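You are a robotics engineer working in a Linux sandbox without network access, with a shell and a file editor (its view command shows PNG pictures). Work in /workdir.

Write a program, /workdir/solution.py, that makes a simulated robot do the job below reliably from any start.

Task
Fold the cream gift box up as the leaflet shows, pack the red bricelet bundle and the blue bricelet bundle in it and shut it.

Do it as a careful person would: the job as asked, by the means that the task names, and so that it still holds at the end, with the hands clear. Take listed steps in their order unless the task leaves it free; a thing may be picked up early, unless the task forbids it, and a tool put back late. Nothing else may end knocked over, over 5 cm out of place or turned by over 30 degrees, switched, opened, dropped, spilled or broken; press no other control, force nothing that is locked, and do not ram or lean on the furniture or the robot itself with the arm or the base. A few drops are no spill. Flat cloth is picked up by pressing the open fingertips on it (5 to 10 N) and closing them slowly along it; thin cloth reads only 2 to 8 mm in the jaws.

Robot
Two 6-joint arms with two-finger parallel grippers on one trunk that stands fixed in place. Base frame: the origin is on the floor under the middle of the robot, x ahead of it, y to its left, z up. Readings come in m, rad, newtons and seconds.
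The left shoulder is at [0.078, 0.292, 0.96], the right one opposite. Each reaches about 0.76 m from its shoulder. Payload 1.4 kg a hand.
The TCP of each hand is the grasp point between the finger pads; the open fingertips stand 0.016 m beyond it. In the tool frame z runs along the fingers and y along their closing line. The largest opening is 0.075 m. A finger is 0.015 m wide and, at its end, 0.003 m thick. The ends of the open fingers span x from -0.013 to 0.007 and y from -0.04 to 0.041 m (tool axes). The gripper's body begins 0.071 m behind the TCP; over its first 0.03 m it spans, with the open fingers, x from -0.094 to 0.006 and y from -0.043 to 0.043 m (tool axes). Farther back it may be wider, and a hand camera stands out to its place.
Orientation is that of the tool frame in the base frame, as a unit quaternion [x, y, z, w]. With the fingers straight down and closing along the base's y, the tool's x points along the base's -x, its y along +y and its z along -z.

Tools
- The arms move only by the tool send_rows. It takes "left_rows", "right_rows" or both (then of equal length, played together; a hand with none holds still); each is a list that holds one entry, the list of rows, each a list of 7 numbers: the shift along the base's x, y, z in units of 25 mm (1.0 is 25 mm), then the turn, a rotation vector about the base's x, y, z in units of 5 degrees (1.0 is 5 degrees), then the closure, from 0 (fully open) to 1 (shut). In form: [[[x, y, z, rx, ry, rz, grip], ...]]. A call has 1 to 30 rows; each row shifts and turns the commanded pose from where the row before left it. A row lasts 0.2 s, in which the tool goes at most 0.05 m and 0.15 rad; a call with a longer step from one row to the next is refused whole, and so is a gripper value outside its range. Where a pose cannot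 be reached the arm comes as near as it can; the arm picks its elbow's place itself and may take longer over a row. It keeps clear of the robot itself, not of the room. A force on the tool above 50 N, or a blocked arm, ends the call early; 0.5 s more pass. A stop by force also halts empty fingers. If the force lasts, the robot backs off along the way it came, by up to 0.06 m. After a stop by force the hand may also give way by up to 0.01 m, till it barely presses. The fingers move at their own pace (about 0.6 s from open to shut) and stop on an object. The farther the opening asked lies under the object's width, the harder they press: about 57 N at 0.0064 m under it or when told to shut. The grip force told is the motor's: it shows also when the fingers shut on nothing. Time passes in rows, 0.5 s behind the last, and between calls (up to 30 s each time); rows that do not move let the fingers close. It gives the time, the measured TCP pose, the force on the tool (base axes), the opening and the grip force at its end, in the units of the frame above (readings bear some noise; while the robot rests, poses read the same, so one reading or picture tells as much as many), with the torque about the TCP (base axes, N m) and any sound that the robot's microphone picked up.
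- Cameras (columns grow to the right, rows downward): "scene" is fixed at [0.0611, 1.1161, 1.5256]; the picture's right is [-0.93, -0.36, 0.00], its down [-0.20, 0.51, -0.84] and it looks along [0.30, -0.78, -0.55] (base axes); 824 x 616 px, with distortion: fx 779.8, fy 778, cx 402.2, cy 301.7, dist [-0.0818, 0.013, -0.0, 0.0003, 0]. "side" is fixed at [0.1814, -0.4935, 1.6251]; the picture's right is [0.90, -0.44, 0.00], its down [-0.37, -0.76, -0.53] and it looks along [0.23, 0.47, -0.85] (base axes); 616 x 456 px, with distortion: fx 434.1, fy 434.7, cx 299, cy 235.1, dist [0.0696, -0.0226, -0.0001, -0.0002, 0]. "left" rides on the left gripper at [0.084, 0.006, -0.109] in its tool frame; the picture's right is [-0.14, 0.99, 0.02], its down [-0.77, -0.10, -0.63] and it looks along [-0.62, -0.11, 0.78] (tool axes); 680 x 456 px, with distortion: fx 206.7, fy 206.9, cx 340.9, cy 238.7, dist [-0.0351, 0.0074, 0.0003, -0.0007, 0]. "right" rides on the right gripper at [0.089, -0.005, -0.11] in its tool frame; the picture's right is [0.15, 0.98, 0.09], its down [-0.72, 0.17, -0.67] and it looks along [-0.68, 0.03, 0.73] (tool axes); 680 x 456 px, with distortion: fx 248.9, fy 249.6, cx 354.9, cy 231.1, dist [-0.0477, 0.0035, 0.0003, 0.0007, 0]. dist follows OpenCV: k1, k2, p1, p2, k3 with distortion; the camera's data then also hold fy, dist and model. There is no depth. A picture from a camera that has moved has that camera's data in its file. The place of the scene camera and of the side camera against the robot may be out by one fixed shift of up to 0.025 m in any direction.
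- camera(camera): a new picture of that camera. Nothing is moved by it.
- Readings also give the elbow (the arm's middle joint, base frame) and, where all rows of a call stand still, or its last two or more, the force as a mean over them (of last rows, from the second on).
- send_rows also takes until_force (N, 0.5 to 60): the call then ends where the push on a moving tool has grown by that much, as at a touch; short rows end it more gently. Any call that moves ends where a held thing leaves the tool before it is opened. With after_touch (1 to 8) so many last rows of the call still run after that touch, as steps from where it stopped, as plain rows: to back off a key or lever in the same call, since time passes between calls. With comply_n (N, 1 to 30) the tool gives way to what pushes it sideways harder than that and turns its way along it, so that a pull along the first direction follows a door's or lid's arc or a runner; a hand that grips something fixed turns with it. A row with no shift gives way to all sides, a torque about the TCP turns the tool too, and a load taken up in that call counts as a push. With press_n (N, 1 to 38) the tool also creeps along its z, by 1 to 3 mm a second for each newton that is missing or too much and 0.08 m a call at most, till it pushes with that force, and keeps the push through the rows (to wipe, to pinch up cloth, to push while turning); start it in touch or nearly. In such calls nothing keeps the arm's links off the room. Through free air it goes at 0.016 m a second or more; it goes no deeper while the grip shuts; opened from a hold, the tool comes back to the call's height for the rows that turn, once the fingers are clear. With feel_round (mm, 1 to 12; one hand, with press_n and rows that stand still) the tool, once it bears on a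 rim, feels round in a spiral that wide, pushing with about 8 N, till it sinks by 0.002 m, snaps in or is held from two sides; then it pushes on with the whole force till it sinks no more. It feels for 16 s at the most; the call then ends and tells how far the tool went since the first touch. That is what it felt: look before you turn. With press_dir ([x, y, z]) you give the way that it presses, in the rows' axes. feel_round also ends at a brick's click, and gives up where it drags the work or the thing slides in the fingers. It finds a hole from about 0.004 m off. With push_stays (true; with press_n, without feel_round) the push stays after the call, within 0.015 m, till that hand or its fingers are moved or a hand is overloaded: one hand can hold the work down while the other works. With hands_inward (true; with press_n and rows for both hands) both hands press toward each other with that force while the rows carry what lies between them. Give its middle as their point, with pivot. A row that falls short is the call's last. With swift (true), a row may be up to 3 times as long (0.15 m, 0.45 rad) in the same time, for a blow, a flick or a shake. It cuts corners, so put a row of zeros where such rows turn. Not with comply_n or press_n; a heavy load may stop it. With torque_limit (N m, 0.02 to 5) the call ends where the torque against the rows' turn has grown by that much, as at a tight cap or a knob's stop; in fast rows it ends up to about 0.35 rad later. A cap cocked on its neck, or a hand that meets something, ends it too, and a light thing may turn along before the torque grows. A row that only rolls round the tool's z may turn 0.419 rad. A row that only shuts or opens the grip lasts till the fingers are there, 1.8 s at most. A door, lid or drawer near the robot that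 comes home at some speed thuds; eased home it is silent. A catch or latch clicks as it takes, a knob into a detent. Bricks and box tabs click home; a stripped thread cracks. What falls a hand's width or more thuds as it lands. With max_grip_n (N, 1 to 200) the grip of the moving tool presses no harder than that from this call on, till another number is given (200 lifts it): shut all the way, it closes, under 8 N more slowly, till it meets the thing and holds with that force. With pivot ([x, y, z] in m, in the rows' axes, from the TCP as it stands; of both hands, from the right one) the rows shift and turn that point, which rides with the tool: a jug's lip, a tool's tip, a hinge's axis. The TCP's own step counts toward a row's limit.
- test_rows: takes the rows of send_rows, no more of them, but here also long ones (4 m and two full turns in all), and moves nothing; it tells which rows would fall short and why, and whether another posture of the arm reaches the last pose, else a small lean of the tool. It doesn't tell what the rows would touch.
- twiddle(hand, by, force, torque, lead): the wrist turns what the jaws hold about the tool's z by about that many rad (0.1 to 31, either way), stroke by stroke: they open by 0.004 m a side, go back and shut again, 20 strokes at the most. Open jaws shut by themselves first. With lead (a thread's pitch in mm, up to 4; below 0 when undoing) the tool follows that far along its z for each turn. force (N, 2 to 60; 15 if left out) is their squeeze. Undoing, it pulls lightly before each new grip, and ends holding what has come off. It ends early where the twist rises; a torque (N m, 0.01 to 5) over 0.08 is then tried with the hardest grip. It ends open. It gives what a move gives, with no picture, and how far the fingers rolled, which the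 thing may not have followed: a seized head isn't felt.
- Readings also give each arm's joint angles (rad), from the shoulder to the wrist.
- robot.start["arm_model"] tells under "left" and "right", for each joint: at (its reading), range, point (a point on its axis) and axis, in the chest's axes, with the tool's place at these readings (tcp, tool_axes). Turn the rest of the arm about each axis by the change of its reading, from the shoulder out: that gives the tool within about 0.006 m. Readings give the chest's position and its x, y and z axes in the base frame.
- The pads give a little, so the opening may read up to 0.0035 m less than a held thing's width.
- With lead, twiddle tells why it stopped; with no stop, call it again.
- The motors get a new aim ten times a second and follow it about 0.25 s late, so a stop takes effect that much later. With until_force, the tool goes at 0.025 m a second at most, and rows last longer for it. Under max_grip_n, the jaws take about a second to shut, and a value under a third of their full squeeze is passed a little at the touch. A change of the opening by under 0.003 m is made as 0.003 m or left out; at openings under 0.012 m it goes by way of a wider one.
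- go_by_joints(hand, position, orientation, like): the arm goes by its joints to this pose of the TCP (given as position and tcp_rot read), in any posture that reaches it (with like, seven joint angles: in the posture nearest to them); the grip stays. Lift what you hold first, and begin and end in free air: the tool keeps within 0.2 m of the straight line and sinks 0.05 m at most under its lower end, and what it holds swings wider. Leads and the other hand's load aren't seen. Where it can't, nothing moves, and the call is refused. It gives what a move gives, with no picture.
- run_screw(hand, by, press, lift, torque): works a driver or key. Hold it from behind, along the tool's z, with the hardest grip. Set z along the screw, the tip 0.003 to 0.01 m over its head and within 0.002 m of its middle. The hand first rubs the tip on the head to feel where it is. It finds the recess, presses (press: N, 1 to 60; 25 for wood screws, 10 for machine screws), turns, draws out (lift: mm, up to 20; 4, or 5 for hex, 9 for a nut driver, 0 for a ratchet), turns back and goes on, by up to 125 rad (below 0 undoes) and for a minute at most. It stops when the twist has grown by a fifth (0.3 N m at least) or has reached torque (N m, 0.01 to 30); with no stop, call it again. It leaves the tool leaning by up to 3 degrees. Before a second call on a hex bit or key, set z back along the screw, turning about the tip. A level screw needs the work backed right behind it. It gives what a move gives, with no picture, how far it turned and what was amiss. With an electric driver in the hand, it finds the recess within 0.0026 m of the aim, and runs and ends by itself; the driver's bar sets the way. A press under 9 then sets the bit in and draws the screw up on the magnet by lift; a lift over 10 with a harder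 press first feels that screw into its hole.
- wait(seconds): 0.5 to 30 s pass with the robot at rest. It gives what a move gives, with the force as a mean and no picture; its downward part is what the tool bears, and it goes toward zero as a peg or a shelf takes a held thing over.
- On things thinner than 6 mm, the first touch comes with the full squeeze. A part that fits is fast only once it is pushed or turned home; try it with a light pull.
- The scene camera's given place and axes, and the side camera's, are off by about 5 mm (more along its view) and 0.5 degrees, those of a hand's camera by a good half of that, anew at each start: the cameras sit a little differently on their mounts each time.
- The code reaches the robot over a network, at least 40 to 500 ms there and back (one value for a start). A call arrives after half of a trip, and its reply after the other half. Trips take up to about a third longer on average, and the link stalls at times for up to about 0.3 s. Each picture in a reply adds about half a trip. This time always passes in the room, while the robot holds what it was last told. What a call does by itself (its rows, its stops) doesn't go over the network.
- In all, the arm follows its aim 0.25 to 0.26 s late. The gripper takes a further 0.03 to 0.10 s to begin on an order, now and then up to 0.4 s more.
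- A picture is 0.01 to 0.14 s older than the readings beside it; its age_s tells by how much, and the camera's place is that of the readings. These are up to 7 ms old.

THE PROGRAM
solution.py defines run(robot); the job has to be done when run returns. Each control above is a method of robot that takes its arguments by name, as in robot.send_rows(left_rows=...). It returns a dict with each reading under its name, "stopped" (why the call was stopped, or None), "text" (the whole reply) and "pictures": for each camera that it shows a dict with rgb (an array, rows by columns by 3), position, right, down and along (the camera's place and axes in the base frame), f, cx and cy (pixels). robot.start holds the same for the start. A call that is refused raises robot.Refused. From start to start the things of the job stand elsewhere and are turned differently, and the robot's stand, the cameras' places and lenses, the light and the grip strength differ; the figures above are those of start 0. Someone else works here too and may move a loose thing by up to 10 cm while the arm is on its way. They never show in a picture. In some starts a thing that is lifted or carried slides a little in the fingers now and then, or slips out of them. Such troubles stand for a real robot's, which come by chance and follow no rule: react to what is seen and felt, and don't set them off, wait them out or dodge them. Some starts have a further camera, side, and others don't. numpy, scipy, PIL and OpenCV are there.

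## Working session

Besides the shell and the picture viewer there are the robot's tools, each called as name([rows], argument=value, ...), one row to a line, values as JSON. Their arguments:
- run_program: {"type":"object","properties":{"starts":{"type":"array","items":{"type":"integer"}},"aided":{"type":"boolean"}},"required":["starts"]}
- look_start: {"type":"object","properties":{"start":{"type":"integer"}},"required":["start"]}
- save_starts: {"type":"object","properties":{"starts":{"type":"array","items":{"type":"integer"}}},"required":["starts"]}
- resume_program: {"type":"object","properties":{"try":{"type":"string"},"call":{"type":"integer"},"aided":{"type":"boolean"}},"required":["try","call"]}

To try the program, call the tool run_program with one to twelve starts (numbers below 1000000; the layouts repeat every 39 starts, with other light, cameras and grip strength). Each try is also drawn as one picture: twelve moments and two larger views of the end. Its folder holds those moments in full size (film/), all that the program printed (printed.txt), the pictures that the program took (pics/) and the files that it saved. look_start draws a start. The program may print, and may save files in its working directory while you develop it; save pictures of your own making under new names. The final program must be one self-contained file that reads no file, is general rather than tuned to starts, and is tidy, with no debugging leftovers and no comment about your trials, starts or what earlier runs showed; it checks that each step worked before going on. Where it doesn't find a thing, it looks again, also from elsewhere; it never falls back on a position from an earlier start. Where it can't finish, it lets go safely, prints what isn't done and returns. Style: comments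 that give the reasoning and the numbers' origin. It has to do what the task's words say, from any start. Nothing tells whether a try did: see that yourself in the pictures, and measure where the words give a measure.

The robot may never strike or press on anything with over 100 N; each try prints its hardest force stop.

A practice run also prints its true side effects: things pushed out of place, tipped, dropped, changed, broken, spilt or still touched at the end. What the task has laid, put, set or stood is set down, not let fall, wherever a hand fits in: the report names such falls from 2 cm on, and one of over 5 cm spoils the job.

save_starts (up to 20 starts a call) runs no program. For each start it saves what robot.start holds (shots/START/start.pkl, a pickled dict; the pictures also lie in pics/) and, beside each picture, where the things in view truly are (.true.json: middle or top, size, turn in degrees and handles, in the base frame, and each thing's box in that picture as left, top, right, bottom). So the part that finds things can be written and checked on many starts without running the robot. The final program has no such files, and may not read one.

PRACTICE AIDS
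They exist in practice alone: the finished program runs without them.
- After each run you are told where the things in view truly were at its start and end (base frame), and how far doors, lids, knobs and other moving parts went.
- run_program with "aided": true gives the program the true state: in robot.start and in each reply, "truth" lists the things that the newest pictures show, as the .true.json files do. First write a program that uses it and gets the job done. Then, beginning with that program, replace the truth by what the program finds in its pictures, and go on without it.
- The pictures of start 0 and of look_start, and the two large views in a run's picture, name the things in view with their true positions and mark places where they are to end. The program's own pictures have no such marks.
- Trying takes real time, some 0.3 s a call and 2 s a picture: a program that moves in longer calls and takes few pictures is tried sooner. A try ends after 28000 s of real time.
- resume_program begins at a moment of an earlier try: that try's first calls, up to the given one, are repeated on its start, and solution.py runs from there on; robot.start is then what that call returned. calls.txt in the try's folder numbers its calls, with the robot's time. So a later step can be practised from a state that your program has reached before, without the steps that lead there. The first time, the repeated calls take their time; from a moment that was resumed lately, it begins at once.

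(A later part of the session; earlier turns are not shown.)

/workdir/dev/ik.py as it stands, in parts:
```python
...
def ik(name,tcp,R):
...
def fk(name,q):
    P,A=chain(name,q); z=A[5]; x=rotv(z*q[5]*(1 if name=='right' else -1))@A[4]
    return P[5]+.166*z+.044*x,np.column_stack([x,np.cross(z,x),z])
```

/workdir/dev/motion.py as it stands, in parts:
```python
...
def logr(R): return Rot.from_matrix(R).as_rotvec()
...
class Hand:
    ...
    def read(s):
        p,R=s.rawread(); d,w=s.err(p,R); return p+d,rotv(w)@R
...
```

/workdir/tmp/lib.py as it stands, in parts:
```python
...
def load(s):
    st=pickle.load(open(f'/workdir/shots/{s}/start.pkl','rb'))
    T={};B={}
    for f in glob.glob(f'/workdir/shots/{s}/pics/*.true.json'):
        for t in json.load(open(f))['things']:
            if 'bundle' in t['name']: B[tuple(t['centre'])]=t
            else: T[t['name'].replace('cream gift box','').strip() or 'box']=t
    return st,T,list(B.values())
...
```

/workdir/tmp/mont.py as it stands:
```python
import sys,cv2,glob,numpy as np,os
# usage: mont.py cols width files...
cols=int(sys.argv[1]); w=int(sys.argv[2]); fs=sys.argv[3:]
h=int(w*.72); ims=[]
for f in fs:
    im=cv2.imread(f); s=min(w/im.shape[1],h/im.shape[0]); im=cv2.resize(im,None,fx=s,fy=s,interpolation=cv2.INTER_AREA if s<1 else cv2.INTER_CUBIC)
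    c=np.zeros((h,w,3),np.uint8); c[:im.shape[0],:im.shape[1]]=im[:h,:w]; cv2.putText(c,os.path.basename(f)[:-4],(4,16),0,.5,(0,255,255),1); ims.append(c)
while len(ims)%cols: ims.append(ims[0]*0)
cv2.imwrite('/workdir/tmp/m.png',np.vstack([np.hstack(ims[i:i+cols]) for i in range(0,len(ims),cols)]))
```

```bash
cd /workdir && cat tmp/lib.py tmp/fit0.py; ls shots/9 shots/9/pics; python3 -c "
import pickle
s=pickle.load(open('shots/9/start.pkl','rb'))
print(s.keys()); print({k:(v if k!='rgb' else v.shape) for k,v in s['pictures']['left'].items()})
"
```

```text
import pickle, json, glob, numpy as np, cv2
def load(s):
    st=pickle.load(open(f'/workdir/shots/{s}/start.pkl','rb'))
    T={};B={}
    for f in glob.glob(f'/workdir/shots/{s}/pics/*.true.json'):
        for t in json.load(open(f))['things']:
            if 'bundle' in t['name']: B[tuple(t['centre'])]=t
            else: T[t['name'].replace('cream gift box','').strip() or 'box']=t
    return st,T,list(B.values())
def proj(c,P):
    P=np.asarray(P,float)-np.asarray(c['position'])
    z=P@np.asarray(c['along']); x=P@np.asarray(c['right'])/z; y=P@np.asarray(c['down'])/z
    k1,k2,p1,p2,k3=c['dist']; r2=x*x+y*y; d=1+k1*r2+k2*r2*r2+k3*r2**3
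    u=x*d+2*p1*x*y+p2*(r2+2*x*x); v=y*d+p1*(r2+2*y*y)+2*p2*x*y
    return np.stack([c['f']*u+c['cx'],c['fy']*v+c['cy']],-1)
def rect(c,o,ex,ey,xr,yr,res):
    xs=np.arange(xr[0],xr[1],res); ys=np.arange(yr[0],yr[1],res)
    X,Y=np.meshgrid(xs,ys)
    P=np.asarray(o)+X[...,None]*np.asarray(ex)+Y[...,None]*np.asarray(ey)
    uv=proj(c,P).astype(np.float32)
    return cv2.remap(c['rgb'],uv[...,0],uv[...,1],cv2.INTER_CUBIC)
import sys; sys.path.insert(0,'/workdir/tmp')
from lib import *
from scipy.optimize import least_squares
from scipy.ndimage import map_coordinates
exec(open('/workdir/dev/motion.py').read()); exec(open('/workdir/dev/ik.py').read())
def outline(W,D,H):
    w,d,H=W*500,D*500,H*1000
    f=-(d+H+6.8+H-2); fe=-(d-3.2+.72*w); be=d-3.2+H+6; l0=d+H; l1=l0+2*d-10; wx=w-4.4; wh=H-8.5
    half=[(.34*w,f),(.35*w,f-3),(.75*w,f-3),(.76*w,f),(w-4.5,f),(w-2,-(d+H+6.8)),(w-2,-(d+H)),(w+4,-(d+H)),(w+4,fe),(w+H-13,fe),(w+H-2,fe+20),(w+H-2,-d+2),(w+H,-d+2),(w+H,d-2),(w+H-2,d-2),(w+H-2,be-20),(w+H-13,be),(w+4,be),(wx,l0),(wx+.5*wh,l0+17),(wx+wh,l0+H),(wx+wh,l1-21),(wx,l1-7),(wx,l1),(wx-3,l1),(wx-16,l1+H-9)]
    P=np.array(half+[(-x,y) for x,y in half[::-1]])/1000
    return P
def samples(P,step=.006):
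    pts=[];nr=[]
    for a,b in zip(P,np.roll(P,-1,0)):
        L=np.linalg.norm(b-a)
        if L<.012: continue
        n=max(1,int((L-.006)/step)); t=(b-a)/L
        for s in (np.arange(n)+.5)/n*(L-.006)+.003: pts.append(a+t*s); nr.append([t[1],-t[0]])
    return np.c_[pts,np.full(len(pts),.002)],np.c_[nr,np.zeros(len(nr))]
def moved(c,x):
    R=rotv(x[3:6]); d=dict(c); d['position']=c['position']+x[:3]
    for k in('right','down','along'): d[k]=R@c[k]
    return d
def match(c,g,P,N,rng):
    uv=proj(c,P); Tn=np.cross(N,Z); t=proj(c,P+Tn*1e-3)-uv; n=np.c_[t[:,1],-t[:,0]]; n/=np.linalg.norm(n,axis=1)[:,None]
    n*=np.sign(((proj(c,P+N*1e-3)-uv)*n).sum(1))[:,None]
    s=np.arange(-rng-3,rng+3.01,.5); q=uv[:,None]+s[None,:,None]*n[:,None]
    h,w=g.shape; v=P-c['position']; ok=(v@c['along']>.42*np.linalg.norm(v,axis=1))&(uv[:,0]>4)&(uv[:,0]<w-5)&(uv[:,1]>4)&(uv[:,1]<h-5)
    I=map_coordinates(g,[q[...,1],q[...,0]],order=1,mode='nearest')
    G=I[:,4:-8]-I[:,8:-4]; ss=s[6:-6]; G=np.nan_to_num(G,nan=0)
    k=(G*np.exp(-.5*(ss/rng)**2)).argmax(1); k=np.clip(k,1,len(ss)-2); i=np.arange(len(P))
    a,b,d=G[i,k-1],G[i,k],G[i,k+1]; off=ss[k]+.25*np.clip((a-d)/np.minimum(a-2*b+d,-1e-6),-2,2)
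    ok&=(b>25)&np.isfinite(I[i,k])&np.isfinite(I[i,k+12])
    return ok,uv+off[:,None]*n,n
def gray(c):
    rgb=c['rgb'].astype(np.float32); g=rgb[...,1].copy()
    b=cv2.blur(rgb,(5,5)); m=((b.max(2)-b.min(2))<.2*b.max(2))&(b.max(2)<110)
    g[cv2.dilate(m.astype(np.uint8),np.ones((5,5)))>0]=np.nan
    return g
def pnp(c,P,N):
    g=gray(c); x=np.zeros(6)
    for rng in (25,20,12,6,4,3):
        ok,q,n=match(moved(c,x),g,P,N,rng)
        f=lambda x:np.r_[((proj(moved(c,x),P[ok])-q[ok])*n[ok]).sum(1),x[:3]/.01*(1 if rng<10 else 8),x[3:]/.05]
        r=least_squares(f,x,loss='cauchy',f_scale=rng/5,x_scale=[.001]*3+[.005]*3); x=r.x
    res=r.fun[:-6]
    return x,(abs(res)<1).sum(),ok.sum(),np.sqrt(np.diag(np.linalg.pinv(r.jac.T@r.jac)))
def truthpose(tr):
    T={t['name'].replace('cream gift box','').strip() or 'box':t for t in tr}
    b=T['box']; c=np.array(b['centre'][:2]); v=np.array(T['lid flap']['centre'][:2])-c
    H=np.linalg.norm(np.array(T['lid']['pivot'][:2])-c)-b['size'][1]/2
    return np.array([*c,b['foot_top_z'][0]]),np.degrees(np.arctan2(v[1],v[0]))-90,b['size'][0],b['size'][1],H
if __name__=='__main__':
  np.set_printoptions(precision=1,suppress=True,linewidth=200); avs=[]
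  for s in (9,33,10):
    d=pickle.load(open(f'/workdir/runs/006_start{s}/data.pkl','rb'))
    o,yaw,W,D,H=truthpose([t for e in d for t in e[2]['truth']]); print(s,o,yaw,W,D,H)
    P,N=samples(outline(W,D,H)); P=P@rz(yaw).T+o; N=N@rz(yaw).T; res=[]; ims=[]
    for cam,c,r in d:
        c['rgb']=cv2.imdecode(c['rgb'],1); x,n,m,sd=pnp(c,P,N); res.append((cam,{k:v for k,v in c.items() if k!='rgb'},r,x,n,m,sd))
        if cam in('left','right') and n>.7*m:
            cc=moved(c,x); cc['rgb']=gray(c)+1; im=rect(cc,o+Z*.002,rz(yaw)[:,1],rz(yaw)[:,0],(-.21,.36),(-.145,.145),.0004); im[im==0]=np.nan; ims.append(im)
    print([f'{r[4]}/{r[5]}' for r in res])
    pickle.dump(res,open(f'/workdir/tmp/pnp{s}.pkl','wb'))
    av=cv2.cvtColor(np.nan_to_num(np.nanmedian(ims,0)).clip(0,255).astype(np.uint8),cv2.COLOR_GRAY2BGR); cv2.imwrite(f'/workdir/tmp/av{s}.png',av)
    O=outline(W,D,H); cv2.polylines(av,[np.int32(np.c_[O[:,1]+.21,O[:,0]+.145]/.0004*16)],True,(0,0,255),1,cv2.LINE_AA,4); avs.append(av)
  cv2.imwrite('/workdir/tmp/m.png',np.vstack(avs[:2]))
shots/9:
pics
start.pkl

shots/9/pics:
000_left.json
000_left.png
000_left.true.json
000_right.json
000_right.png
000_right.true.json
000_scene.json
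000_scene.png
000_scene.true.json
000_side.json
000_side.png
000_side.true.json
dict_keys(['stopped', 'text', 'time', 'left_position', 'left_tcp_rot', 'left_wrist_force', 'left_wrist_torque', 'left_gripper_width', 'left_finger_force', 'left_joint angles', 'left_elbow', 'right_position', 'right_tcp_rot', 'right_wrist_force', 'right_wrist_torque', 'right_gripper_width', 'right_finger_force', 'right_joint angles', 'right_elbow', 'chest position', 'chest axes', 'pictures', 'arm_model'])
{'position': array([0.259 , 0.1959, 1.058 ]), 'right': array([ 0.1016,  0.9946, -0.0205]), 'down': array([ 0.8197, -0.072 ,  0.5682]), 'along': array([ 0.5637, -0.0745, -0.8226]), 'f': 203.6, 'cx': 324.4, 'cy': 226.4, 'fy': 203.4, 'dist': array([-0.0856,  0.0209,  0.0007,  0.0018,  0.    ]), 'model': 'radial', 'age_s': 0.112, 'rgb': (456, 680, 3)}
```

```bash
cd /workdir && python3 tmp/mont.py 2 1400 shots/9/pics/*.png
```

```text
(no output)
```

View /workdir/tmp/m.png

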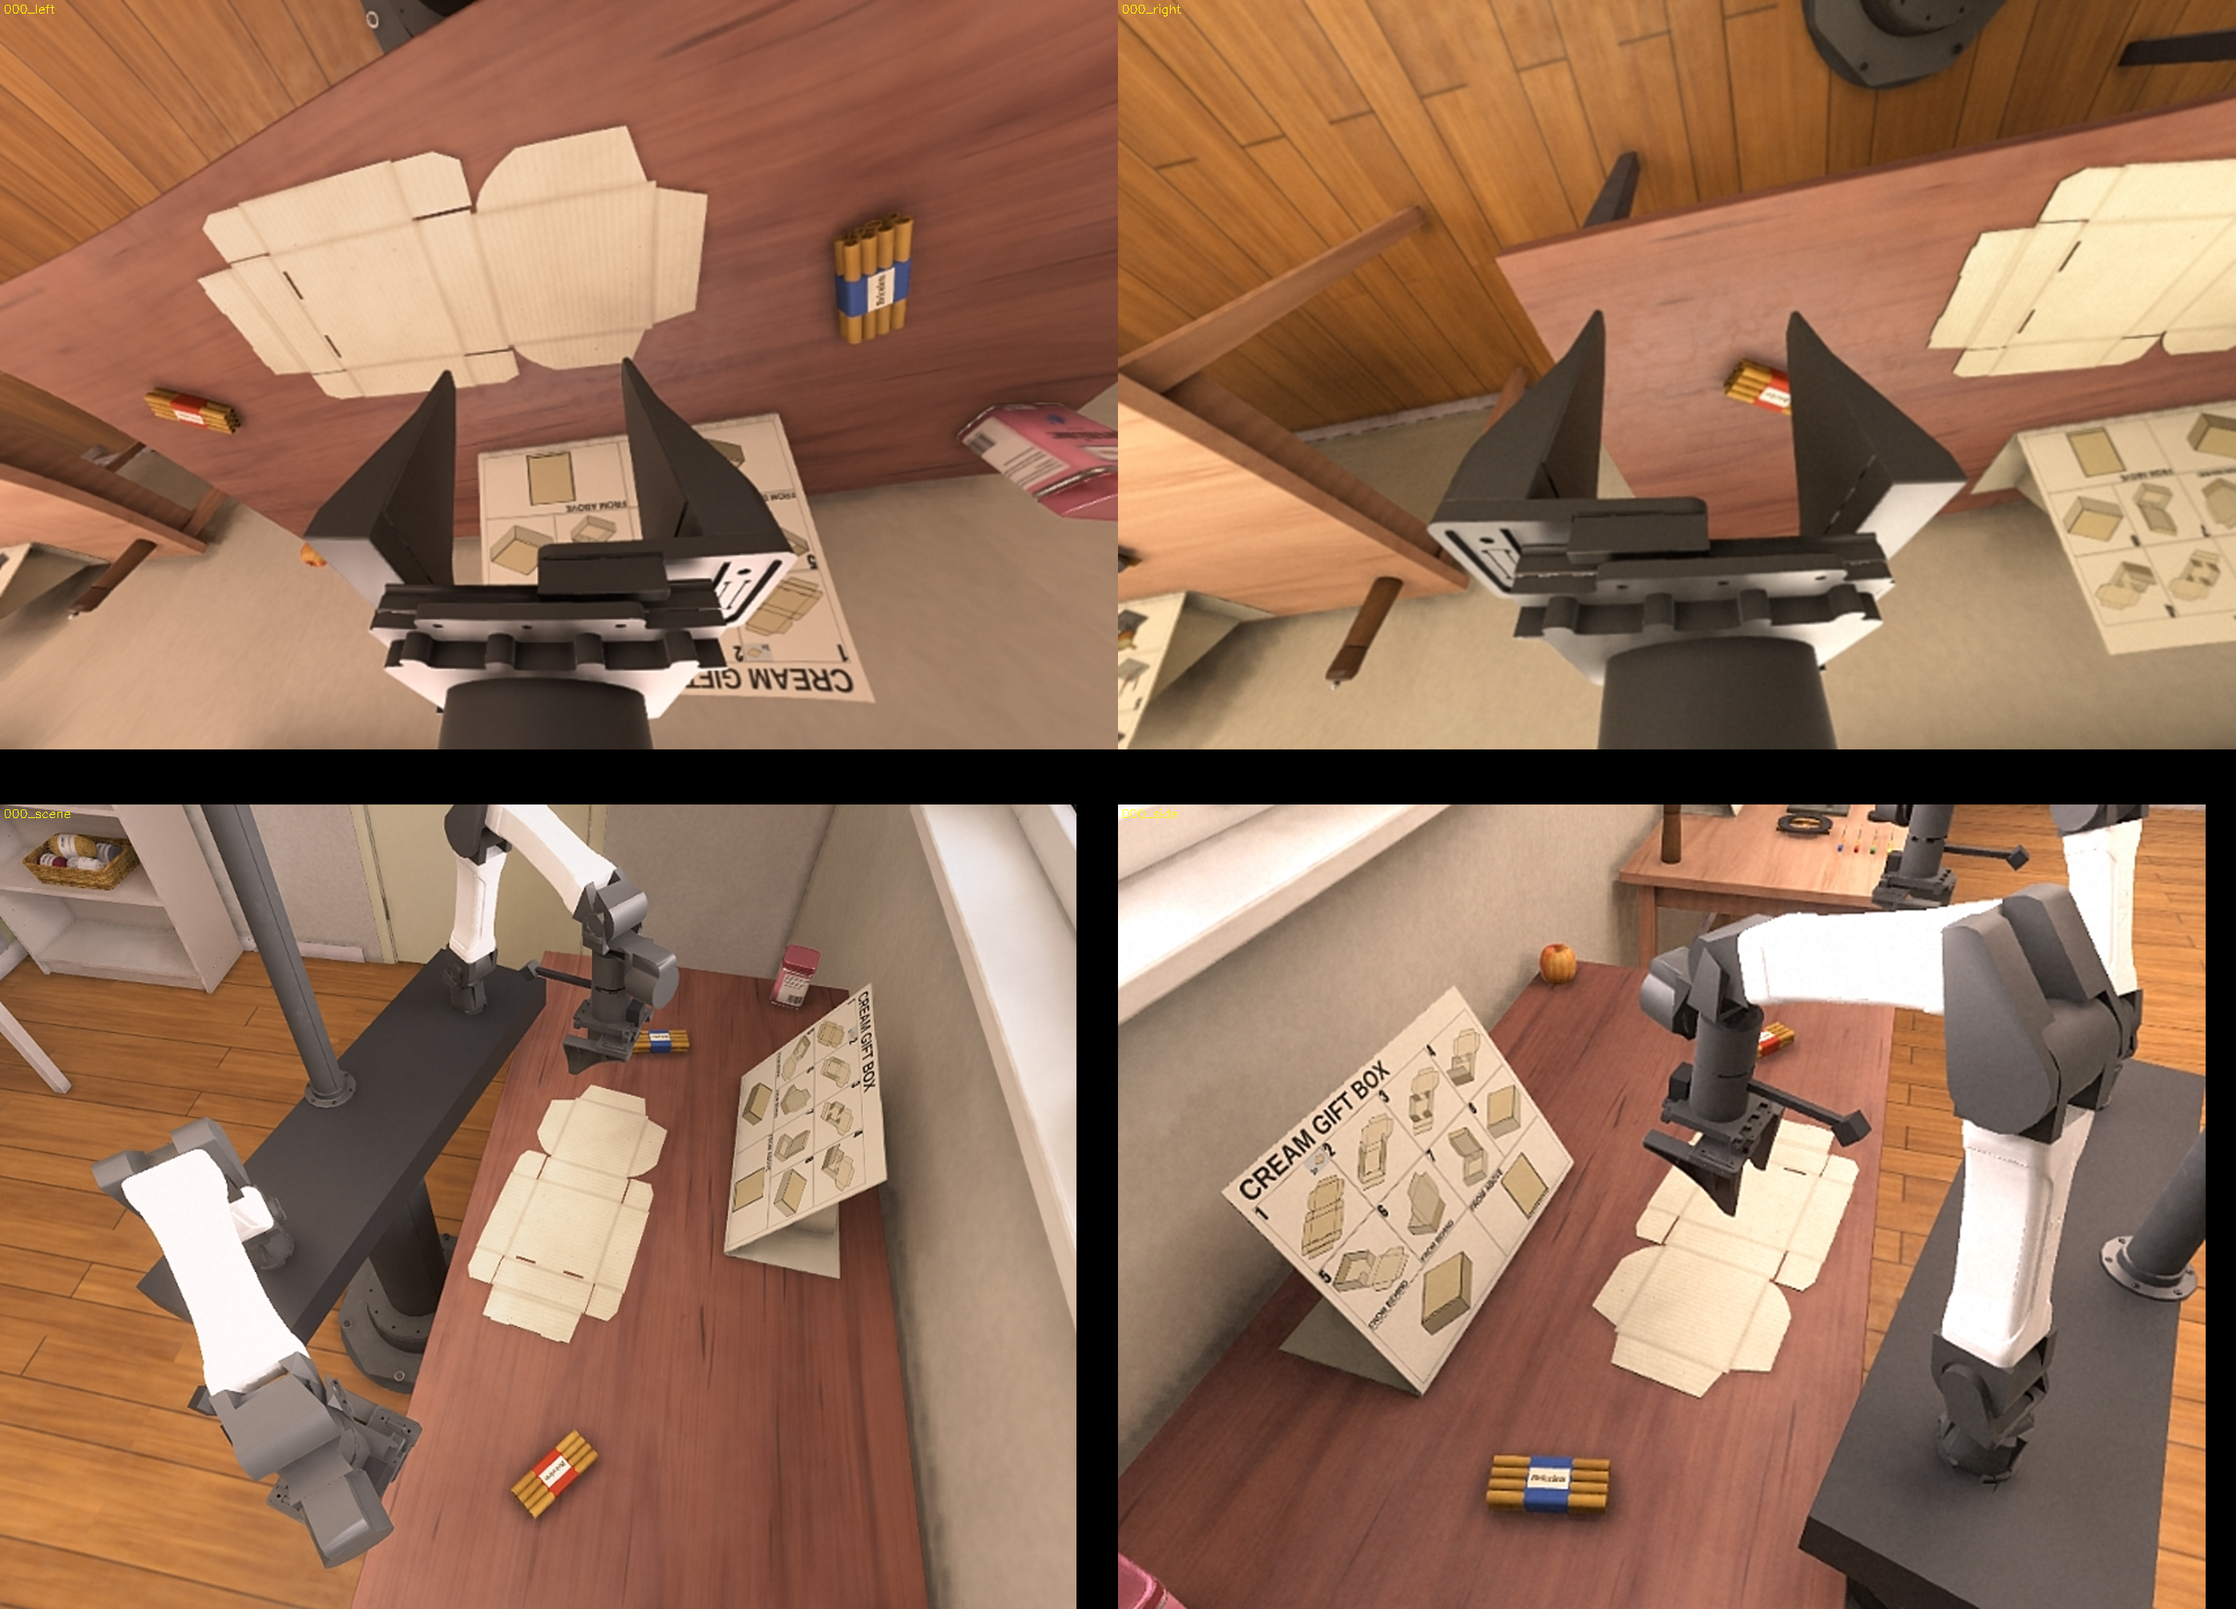

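```bash
cd /workdir && for r in 042 045 046 047 055 063 065; do echo "== $r"; f=$(ls -d runs/${r}_start9)/solution.py; awk '/^def main/{p=1} p' $f; done; python3 - <<'E'
import sys; sys.path.insert(0,'tmp')
from lib import *
exec(open('dev/motion.py').read()); exec(open('dev/ik.py').read())
E=[]
for s in range(39):
    st,T,B=load(s)
    for n in('left','right'):
        p,R=fk(n,np.array(st[n+'_joint angles'])); E.append(np.r_[(p-st[n+'_position'])*1000,np.degrees(logr(R@Rot.from_quat(st[n+'_tcp_rot']).as_matrix().T)),np.abs(st[n+'_position'])*1000])
print(np.min(E,0).round(1),np.max(E,0).round(1))
print(T['left front ear'] if 'left front ear' in T else T.keys(), T['box'], B[0]); print(T.keys())
E
```

```text
== 042
def main(robot):
    o=Ops(robot); L,R,T=o.L,o.R,o.T; W,D,H=T.W,T.D,T.H
    o.drag([.372,-.085],0); ex,ey=o.axes(); o.park(R)
    o.hold(L,T.P(.045,.02,0)); o.wall(R,L,T.P(-W/2,0,0),-ex,H,145,press=17)
    o.lift(L); o.park(R); T.up(); o.hold(L,T.P(-.04,0.025,0)); o.wall(R,L,T.P(W/2,-.01,0),ex,H,145,press=17)
    o.lift(L,R); o.hold(L,T.P(0,.2,0),10,leaned(180,(ey,22)))
    o.ear(R,1,-1); o.ear(R,-1,-1); o.ear(R,-1,1); o.lift(L); o.hold(R,T.P(0,-.12,0),10,leaned(180,(-ey,22)))
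    o.ear(L,1,1); o.lift(R); o.hold(L,T.P(0,0.045,0),18,leaned(head(ey),(ey,35))); o.front(); o.roll(); snap(o.rig,'a','right')
== 045
def main(robot):
    o=Ops(robot); L,R,T=o.L,o.R,o.T; W,D,H=T.W,T.D,T.H
    o.drag([.365,-.05],3); ex,ey=o.axes(); o.park(R)
    o.hold(L,T.P(.045,.02,0)); o.wall(R,L,T.P(-W/2,0,0),-ex,H,145,press=17)
    o.lift(L); o.park(R); T.up(); o.hold(L,T.P(-.04,0.015,0)); o.wall(R,L,T.P(W/2,-.015,0),ex,H,145,press=17)
    o.lift(L,R); o.hold(R,T.P(0,-.12,0),10,leaned(180,(-ey,22))); o.ear(L,1,1)
    o.lift(L,R); o.hold(L,T.P(0,.2,0),10,leaned(180,(ey,22)))
    o.ear(R,-1,1); o.ear(R,-1,-1); o.ear(R,1,-1); o.lift(L)
    o.front(); o.roll(); snap(o.rig,'a','right')
== 046
def main(robot):
    s=o=Ops(robot); L,R,T=o.L,o.R,o.T; W,D,H=T.W,T.D,T.H; restore(o.rig,'045_start9',76); ex,ey=o.axes(); h=R; R0=h.R
    for l in(4,8,12,16,0):
        s.go({h:[(None,rotv(ex*np.radians(l))@R0,None,0,4)]}); T.show(f'lean {l} {np.degrees(logr(h.read()[1]@R0.T)@ex):.0f}',h)
    s.go({h:[(None,None,gap(.04),0,4),(h.ctip()+Z*.06,)]}); T.show('rel',h); snap(o.rig,'a','right')
== 047
def main(robot):
    s=o=Ops(robot); L,R,T=o.L,o.R,o.T; W,D,H=T.W,T.D,T.H; restore(o.rig,'046_start9',82); ex,ey=o.axes(); h=R; R0=h.R
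    p=T.P(0,-D/2+.003,H+.004)
    s.go({h:[(p+Z*.02,None,gap(.003),0,4),(None,),(None,)]}); settle(s.rig,h,p+Z*.012); d=h.ctip()-h.tip(); T.show('at',h)
    for F in(4,10,18,28):
        s.go({h:[(p+d,None,None,-F*Z,5)]}); T.show(f'press {F}',h)
    s.lift(h); T.show('rel',h); snap(o.rig,'a','right')
== 055
def main(robot):
    s=o=O2(robot); L,R,T=o.L,o.R,o.T; W,D,H=T.W,T.D,T.H; restore(o.rig,'047_start9',89); ex,ey=o.axes()
    l0=D/2+H; l1=l0+D-.01; wx=W/2-.0044; ym=l0+.095
    o.lift(L); o.park(L); g=R; s.centre(g); p=T.P(-.008,-D/2+.0034,H-.03); Rg=leaned(head(-ex),(-ex,8))
    s.go({g:s.over(g,p+Z*.05,Rg,gap(.045),.1)}); s.go({g:[(p,),(None,None,1,None,4),(p+[-.02,.02,0],),(None,None,gap(.03),0,5)]},v=.06); o.lift(R); T.up(); o.hold(R,T.P(0,-D/2+.003,H),10,leaned(head(-ex),(-ey,30)))
    o.ear2(L,1,1,74); o.ear2(L,-1,1,85); o.lift(L,R); T.up(); p1=T.P(-.008,-D/2+.0034,H-.03); s.go({g:s.over(g,p1+Z*.05,Rg,gap(.045),.1),L:[(T.P(0,.25,.12),)]}); s.go({g:[(p1,),(None,None,1,None,4),(p,),(None,None,gap(.03),0,5)]},v=.06); o.lift(R)
    o.back(); T.up(); ex,ey=o.axes(); show=T.show; T.show=lambda t,*h:show(t,*h) if 'rel' in t or 'up' in t else T.up()
    o.hold(R,T.P(0,l0+.06,0),14,leaned(head(-ex),(-ey,28))); o.wall(L,R,T.P(0,l1,0),ey,H-.009,sd=-ex,sl=8,scoop=False); o.park(L)
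    o.lift(R); T.up(); o.hold(R,T.P(.04,ym-.02,0)); o.wall(L,R,T.P(-wx,ym,0),-ex,H-.0085); o.park(L)
    o.lift(R); T.up(); o.hold(R,T.P(-.035,ym-.025,0)); o.wall(L,R,T.P(wx,ym+.005,0),ex,H-.0085); o.lift(L,R); o.park(L)
    c,Rt=o.under(l1); r=l1-D/2-.022; h=L; ex,ey=o.axes(); out=ey; rad=lambda a:out*cs(a)+Z*sn(a)
    for a0 in (2,32,62): s.go({h:[(c+(r-.02*min(1,a/50))*rad(a),None,None,rad(a+90),1) for a in range(a0,a0+30,2)]}); T.show('up',h)
    snap(o.rig,'a','left','scene')
== 063
def main(robot):
    s=o=O2(robot); L,R,T=o.L,o.R,o.T; W,D,H=T.W,T.D,T.H; restore(o.rig,'055_start9',120); ex,ey=o.axes(); h,g=L,R
    l0=D/2+H; l1=l0+D-.01; wx=W/2-.0044; ym=l0+.095
    show=T.show; T.show=lambda t,*h:show(t,*h) if 'rel' in t or 'up' in t or 'press' in t else T.up()
    o.hold(R,T.P(0,l0+.06,0),14,leaned(head(-ex),(-ey,28))); o.wall(L,R,T.P(0,l1,0),ey,H-.009,sd=-ex,sl=8,scoop=False,press=0); o.park(L)
    o.lift(R); T.up(); o.hold(R,T.P(.04,ym-.02,0)); o.wall(L,R,T.P(-wx,ym,0),-ex,H-.0085); o.park(L)
    o.lift(R); T.up(); o.hold(R,T.P(-.035,ym-.025,0)); o.wall(L,R,T.P(wx,ym+.005,0),ex,H-.0085); o.lift(L,R); o.park(L)
    c,Rt=o.under(l1); T.show=show; T.show('ready'); o.close(c)
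== 065
def main(robot):
    s=o=Ops(robot); L,R,T=o.L,o.R,o.T; W,D,H=T.W,T.D,T.H; restore(o.rig,'064_start9',191); ex,ey=o.axes(); h,g=L,R
    o.park(R); p=T.P(0,-D/2+.035,H+.003)
    s.go({h:s.over(h,p+Z*.035,leaned(head(-ex),(ey,20)),1,.13)})
    s.go({h:[(p,),(None,None,None,None,10)]},v=.03); T.show('press',h); s.go({h:[(p+Z*.05,)]},v=.03); T.show('off')
    s.go({h:[(p,),(p-ey*.005,None,None,-6*Z-2*ey),(None,None,None,None,15)]},v=.03); T.show('press',h); s.go({h:[(p,None,None,0),(p+Z*.05,)]},v=.03); T.show('off')
    o.park(L); o.rig.last=robot.wait(seconds=30); T.show('wait'); o.rig.last=robot.wait(seconds=30); T.show('wait'); snap(o.rig,'a','scene')
[ -58.7 -129.   421.7  -77.8  -98.7 -105.9  184.    16.   941.3] [ 123.5  139.1  449.1   77.   -11.5  115.7  394.6  631.3 1029. ]
{'name': 'cream gift box left front ear', 'centre': [0.276, -0.133, 0.745], 'handles': [[0.292, -0.154, 0.745]], 'moves': 'turns', 'axis': [-0.97, -0.24, 0.0], 'pivot': [0.267, -0.103, 0.745], 'now': -0.0, 'shut_open': [90.0, 0.0], 'box': [119, 100, 170, 147]} {'name': 'cream gift box', 'centre': [0.358, 0.011, 0.745], 'size': [0.174, 0.185, 0.003], 'yaw': 14.0, 'tilt': 0, 'foot_top_z': [0.744, 0.747], 'box': [168, 83, 319, 215]} {'name': 'bricelet bundle', 'centre': [0.353, -0.347, 0.756], 'size': [0.116, 0.049, 0.025], 'yaw': 147.0, 'tilt': 0, 'foot_top_z': [0.744, 0.768], 'box': [13, 153, 79, 222]}
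dict_keys(['box', 'inside', 'back wall', 'left back ear', 'lid', 'right back ear', 'left lid wing', 'left side', 'right lid wing', 'right side', 'lid flap', 'front wall', 'left front ear', 'wall top'])
```

```bash
cd /workdir && python3 - <<'E'
import sys; sys.path.insert(0,'tmp')
from lib import *
exec(open('dev/motion.py').read()); exec(open('dev/ik.py').read())
E=[];C=[]
for s in range(39):
    st,T,B=load(s)
    for n in('left','right'):
        Rr=Rot.from_quat(st[n+'_tcp_rot']).as_matrix()
        p,R=fk(n,np.delete(st[n+'_joint angles'],2)); E.append(np.r_[(p-st[n+'_position'])*1000,np.degrees(logr(R@Rr.T))])
        c=st['pictures'][n]; C.append(np.r_[Rr.T@(c['position']-st[n+'_position'])*1000,Rr.T@c['along'],Rr.T@c['right'],c['f'],c['rgb'].shape[:2]])
np.set_printoptions(suppress=True,linewidth=200)
print(np.min(E,0).round(1),np.max(E,0).round(1)); print(np.min(C,0).round(2),np.max(C,0).round(2))
st,T,B=load(9); print(T.get('inside')); print(st['arm_model']['left'])
print(min((np.linalg.norm(np.subtract(load(s)[0]['left_position'],load(s)[0]['right_position'])),s) for s in range(39)))
E
cat tmp/err2.py; cat dev/e4.py | head -40
```

```text
[-0.6 -0.5 -0.2 -0.1 -0.2 -0.2] [0.6 0.5 0.8 0.1 0.1 0.2]
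[  76.1   -14.17 -111.77   -0.68   -0.13    0.73   -0.21    0.98   -0.09  183.1   456.    680.  ] [  89.03   13.53 -104.89   -0.53    0.13    0.84    0.18    1.      0.1   308.5   456.    680.  ]
{'name': 'cream gift box inside', 'top': [0.405, -0.015, 0.739], 'size': [0.125, 0.131], 'yaw': 6.0}
{'at': [0.33214, 0.30857, 0.0, 1.5961, 1.2521, 1.56556, 0.33091], 'range': [[-2.58309, 3.01942], [-1.53589, 2.05949], [0.0, 0.0], [0.03491, 3.05433], [-1.53589, 1.53589], [0.03491, 3.10669], [-2.05949, 2.05949]], 'point': [[0.06, 0.3, -0.0409], [0.0789, 0.2935, 0.0], [0.0789, 0.2935, 0.0], [0.1547, 0.2673, 0.2515], [0.3921, 0.1854, 0.2279], [0.4284, 0.173, 0.1533], [0.3905, 0.1858, 0.1186]], 'axis': [[0.0, 0.0, -1.0], [0.326, 0.9454, 0.0], [0.0, 0.0, 0.0], [0.326, 0.9454, 0.0], [0.326, 0.9454, 0.0], [0.9453, -0.326, -0.0151], [0.016, -0.0001, 0.9999]], 'slides': [False, False, False, False, False, False, False], 'tcp': [0.3444, 0.1859, -0.0116], 'tool_axes': [[-0.9999, 0.0012, 0.016], [0.0012, 1.0, 0.0], [-0.016, 0.0001, -0.9999]]}
(np.float64(0.22197860257241014), 8)
from err import *
k=np.r_[[1000]*3,[57.3]*3]; w=np.r_[[1000]*3,[250]*3]
SS=[]
for s in (9,33,10):
  res=pickle.load(open(f'/workdir/tmp/pnp{s}.pkl','rb'))
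  for h in('left','right'):
    S=[];qp=None
    for cam,c,r,x,n,m,sd in res:
        q=np.delete(r[h+'_joint angles'],2); dq=q-qp if qp is not None else q*0; qp=q
        if cam!=h or n<75 or n<.8*m: continue
        p=np.array(r[h+'_position']); R=Rot.from_quat(r[h+'_tcp_rot']).as_matrix()
        tip=p+R[:,2]*TIP; dt=x[:3]+(rotv(x[3:])-np.eye(3))@(tip-c['position'])
        P,A=chain(h,q); J=np.r_[np.cross(A,tip-P).T,A.T]; Jt=np.r_[np.cross(A,p-P).T,A.T]
        sg=1 if h=='right' else -1
        S.append(dict(e=np.r_[dt,x[3:]],J=J,R=R,g=grav(P,A),q=q,dq=dq*[sg,1,1,1,-sg,sg],tau=Jt.T@np.r_[r[h+'_wrist_force'],r[h+'_wrist_torque']],tip=tip))
    SS.append(S)
F=dict(off=lambda e:e['J'],he=lambda e:np.kron(np.eye(2),e['R']),t=lambda e:np.eye(6)[:,:3],r=lambda e:np.eye(6)[:,3:],g=lambda e:(e['J']*e['g'])[:,1:5],sg=lambda e:(e['J']*np.tanh(e['g']/.05))[:,3:5],dq=lambda e:e['J']*np.tanh(e['dq']/.03),tau=lambda e:e['J']*e['tau'],q=lambda e:e['J']*(e['q']-[0,.7,1.5,.9,1.57,0]))
def run(keys,show=False):
    rr=[];dof=0
    for S in SS:
        M=np.vstack([np.hstack([F[f](e) for f in keys])*w[:,None] for e in S]); y=np.concatenate([e['e']*w for e in S]); n=M.shape[1]
        a=np.linalg.lstsq(np.vstack([M,np.eye(n)*10]),np.r_[y,np.zeros(n)],rcond=None)[0]; rr.append((y-M@a).reshape(-1,6)/w*np.sqrt(len(y)/(len(y)-n)))
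        if show: print('    ',np.degrees(a))
    print(keys,np.vstack(rr).std(0)*k)
if __name__=='__main__':
  for keys in ('t r','t r he','off he','off t he','off t r he','off t he g','off t he sg','off t he dq','off t he tau','off t he q','t r he g','t r he dq','off t he g dq','off t he g sg dq','off t he g sg dq q'): run(keys.split())
def main(robot):
    rig=Rig(robot); L,R=rig.L,rig.R; rng=np.random.default_rng(1)
    for n in range(45):
        w={}
        for h in (L,R):
            sg=1 if h is L else -1
            while 1:
                tip=np.array([rng.uniform(.3,.52),sg*rng.uniform(.2,.35),rng.uniform(.8,.85)])
                Rt=tool(180+70*np.sin(n*.8),rng.uniform(0,360),rng.uniform(0,25))
                if margin(h.name,tip,Rt)[0]>.15: break
            w[h]=[(tip,Rt,1)]
        rig.go(w,v=.1 if n%2 else .04)
        if n%5==0: rig.go({h:[(None,)]*4 for h in (L,R)})
        if n%3==0:
            rig.go({h:[(h.ctip()+rng.normal(0,.004,3),)] for h in (L,R)})
```

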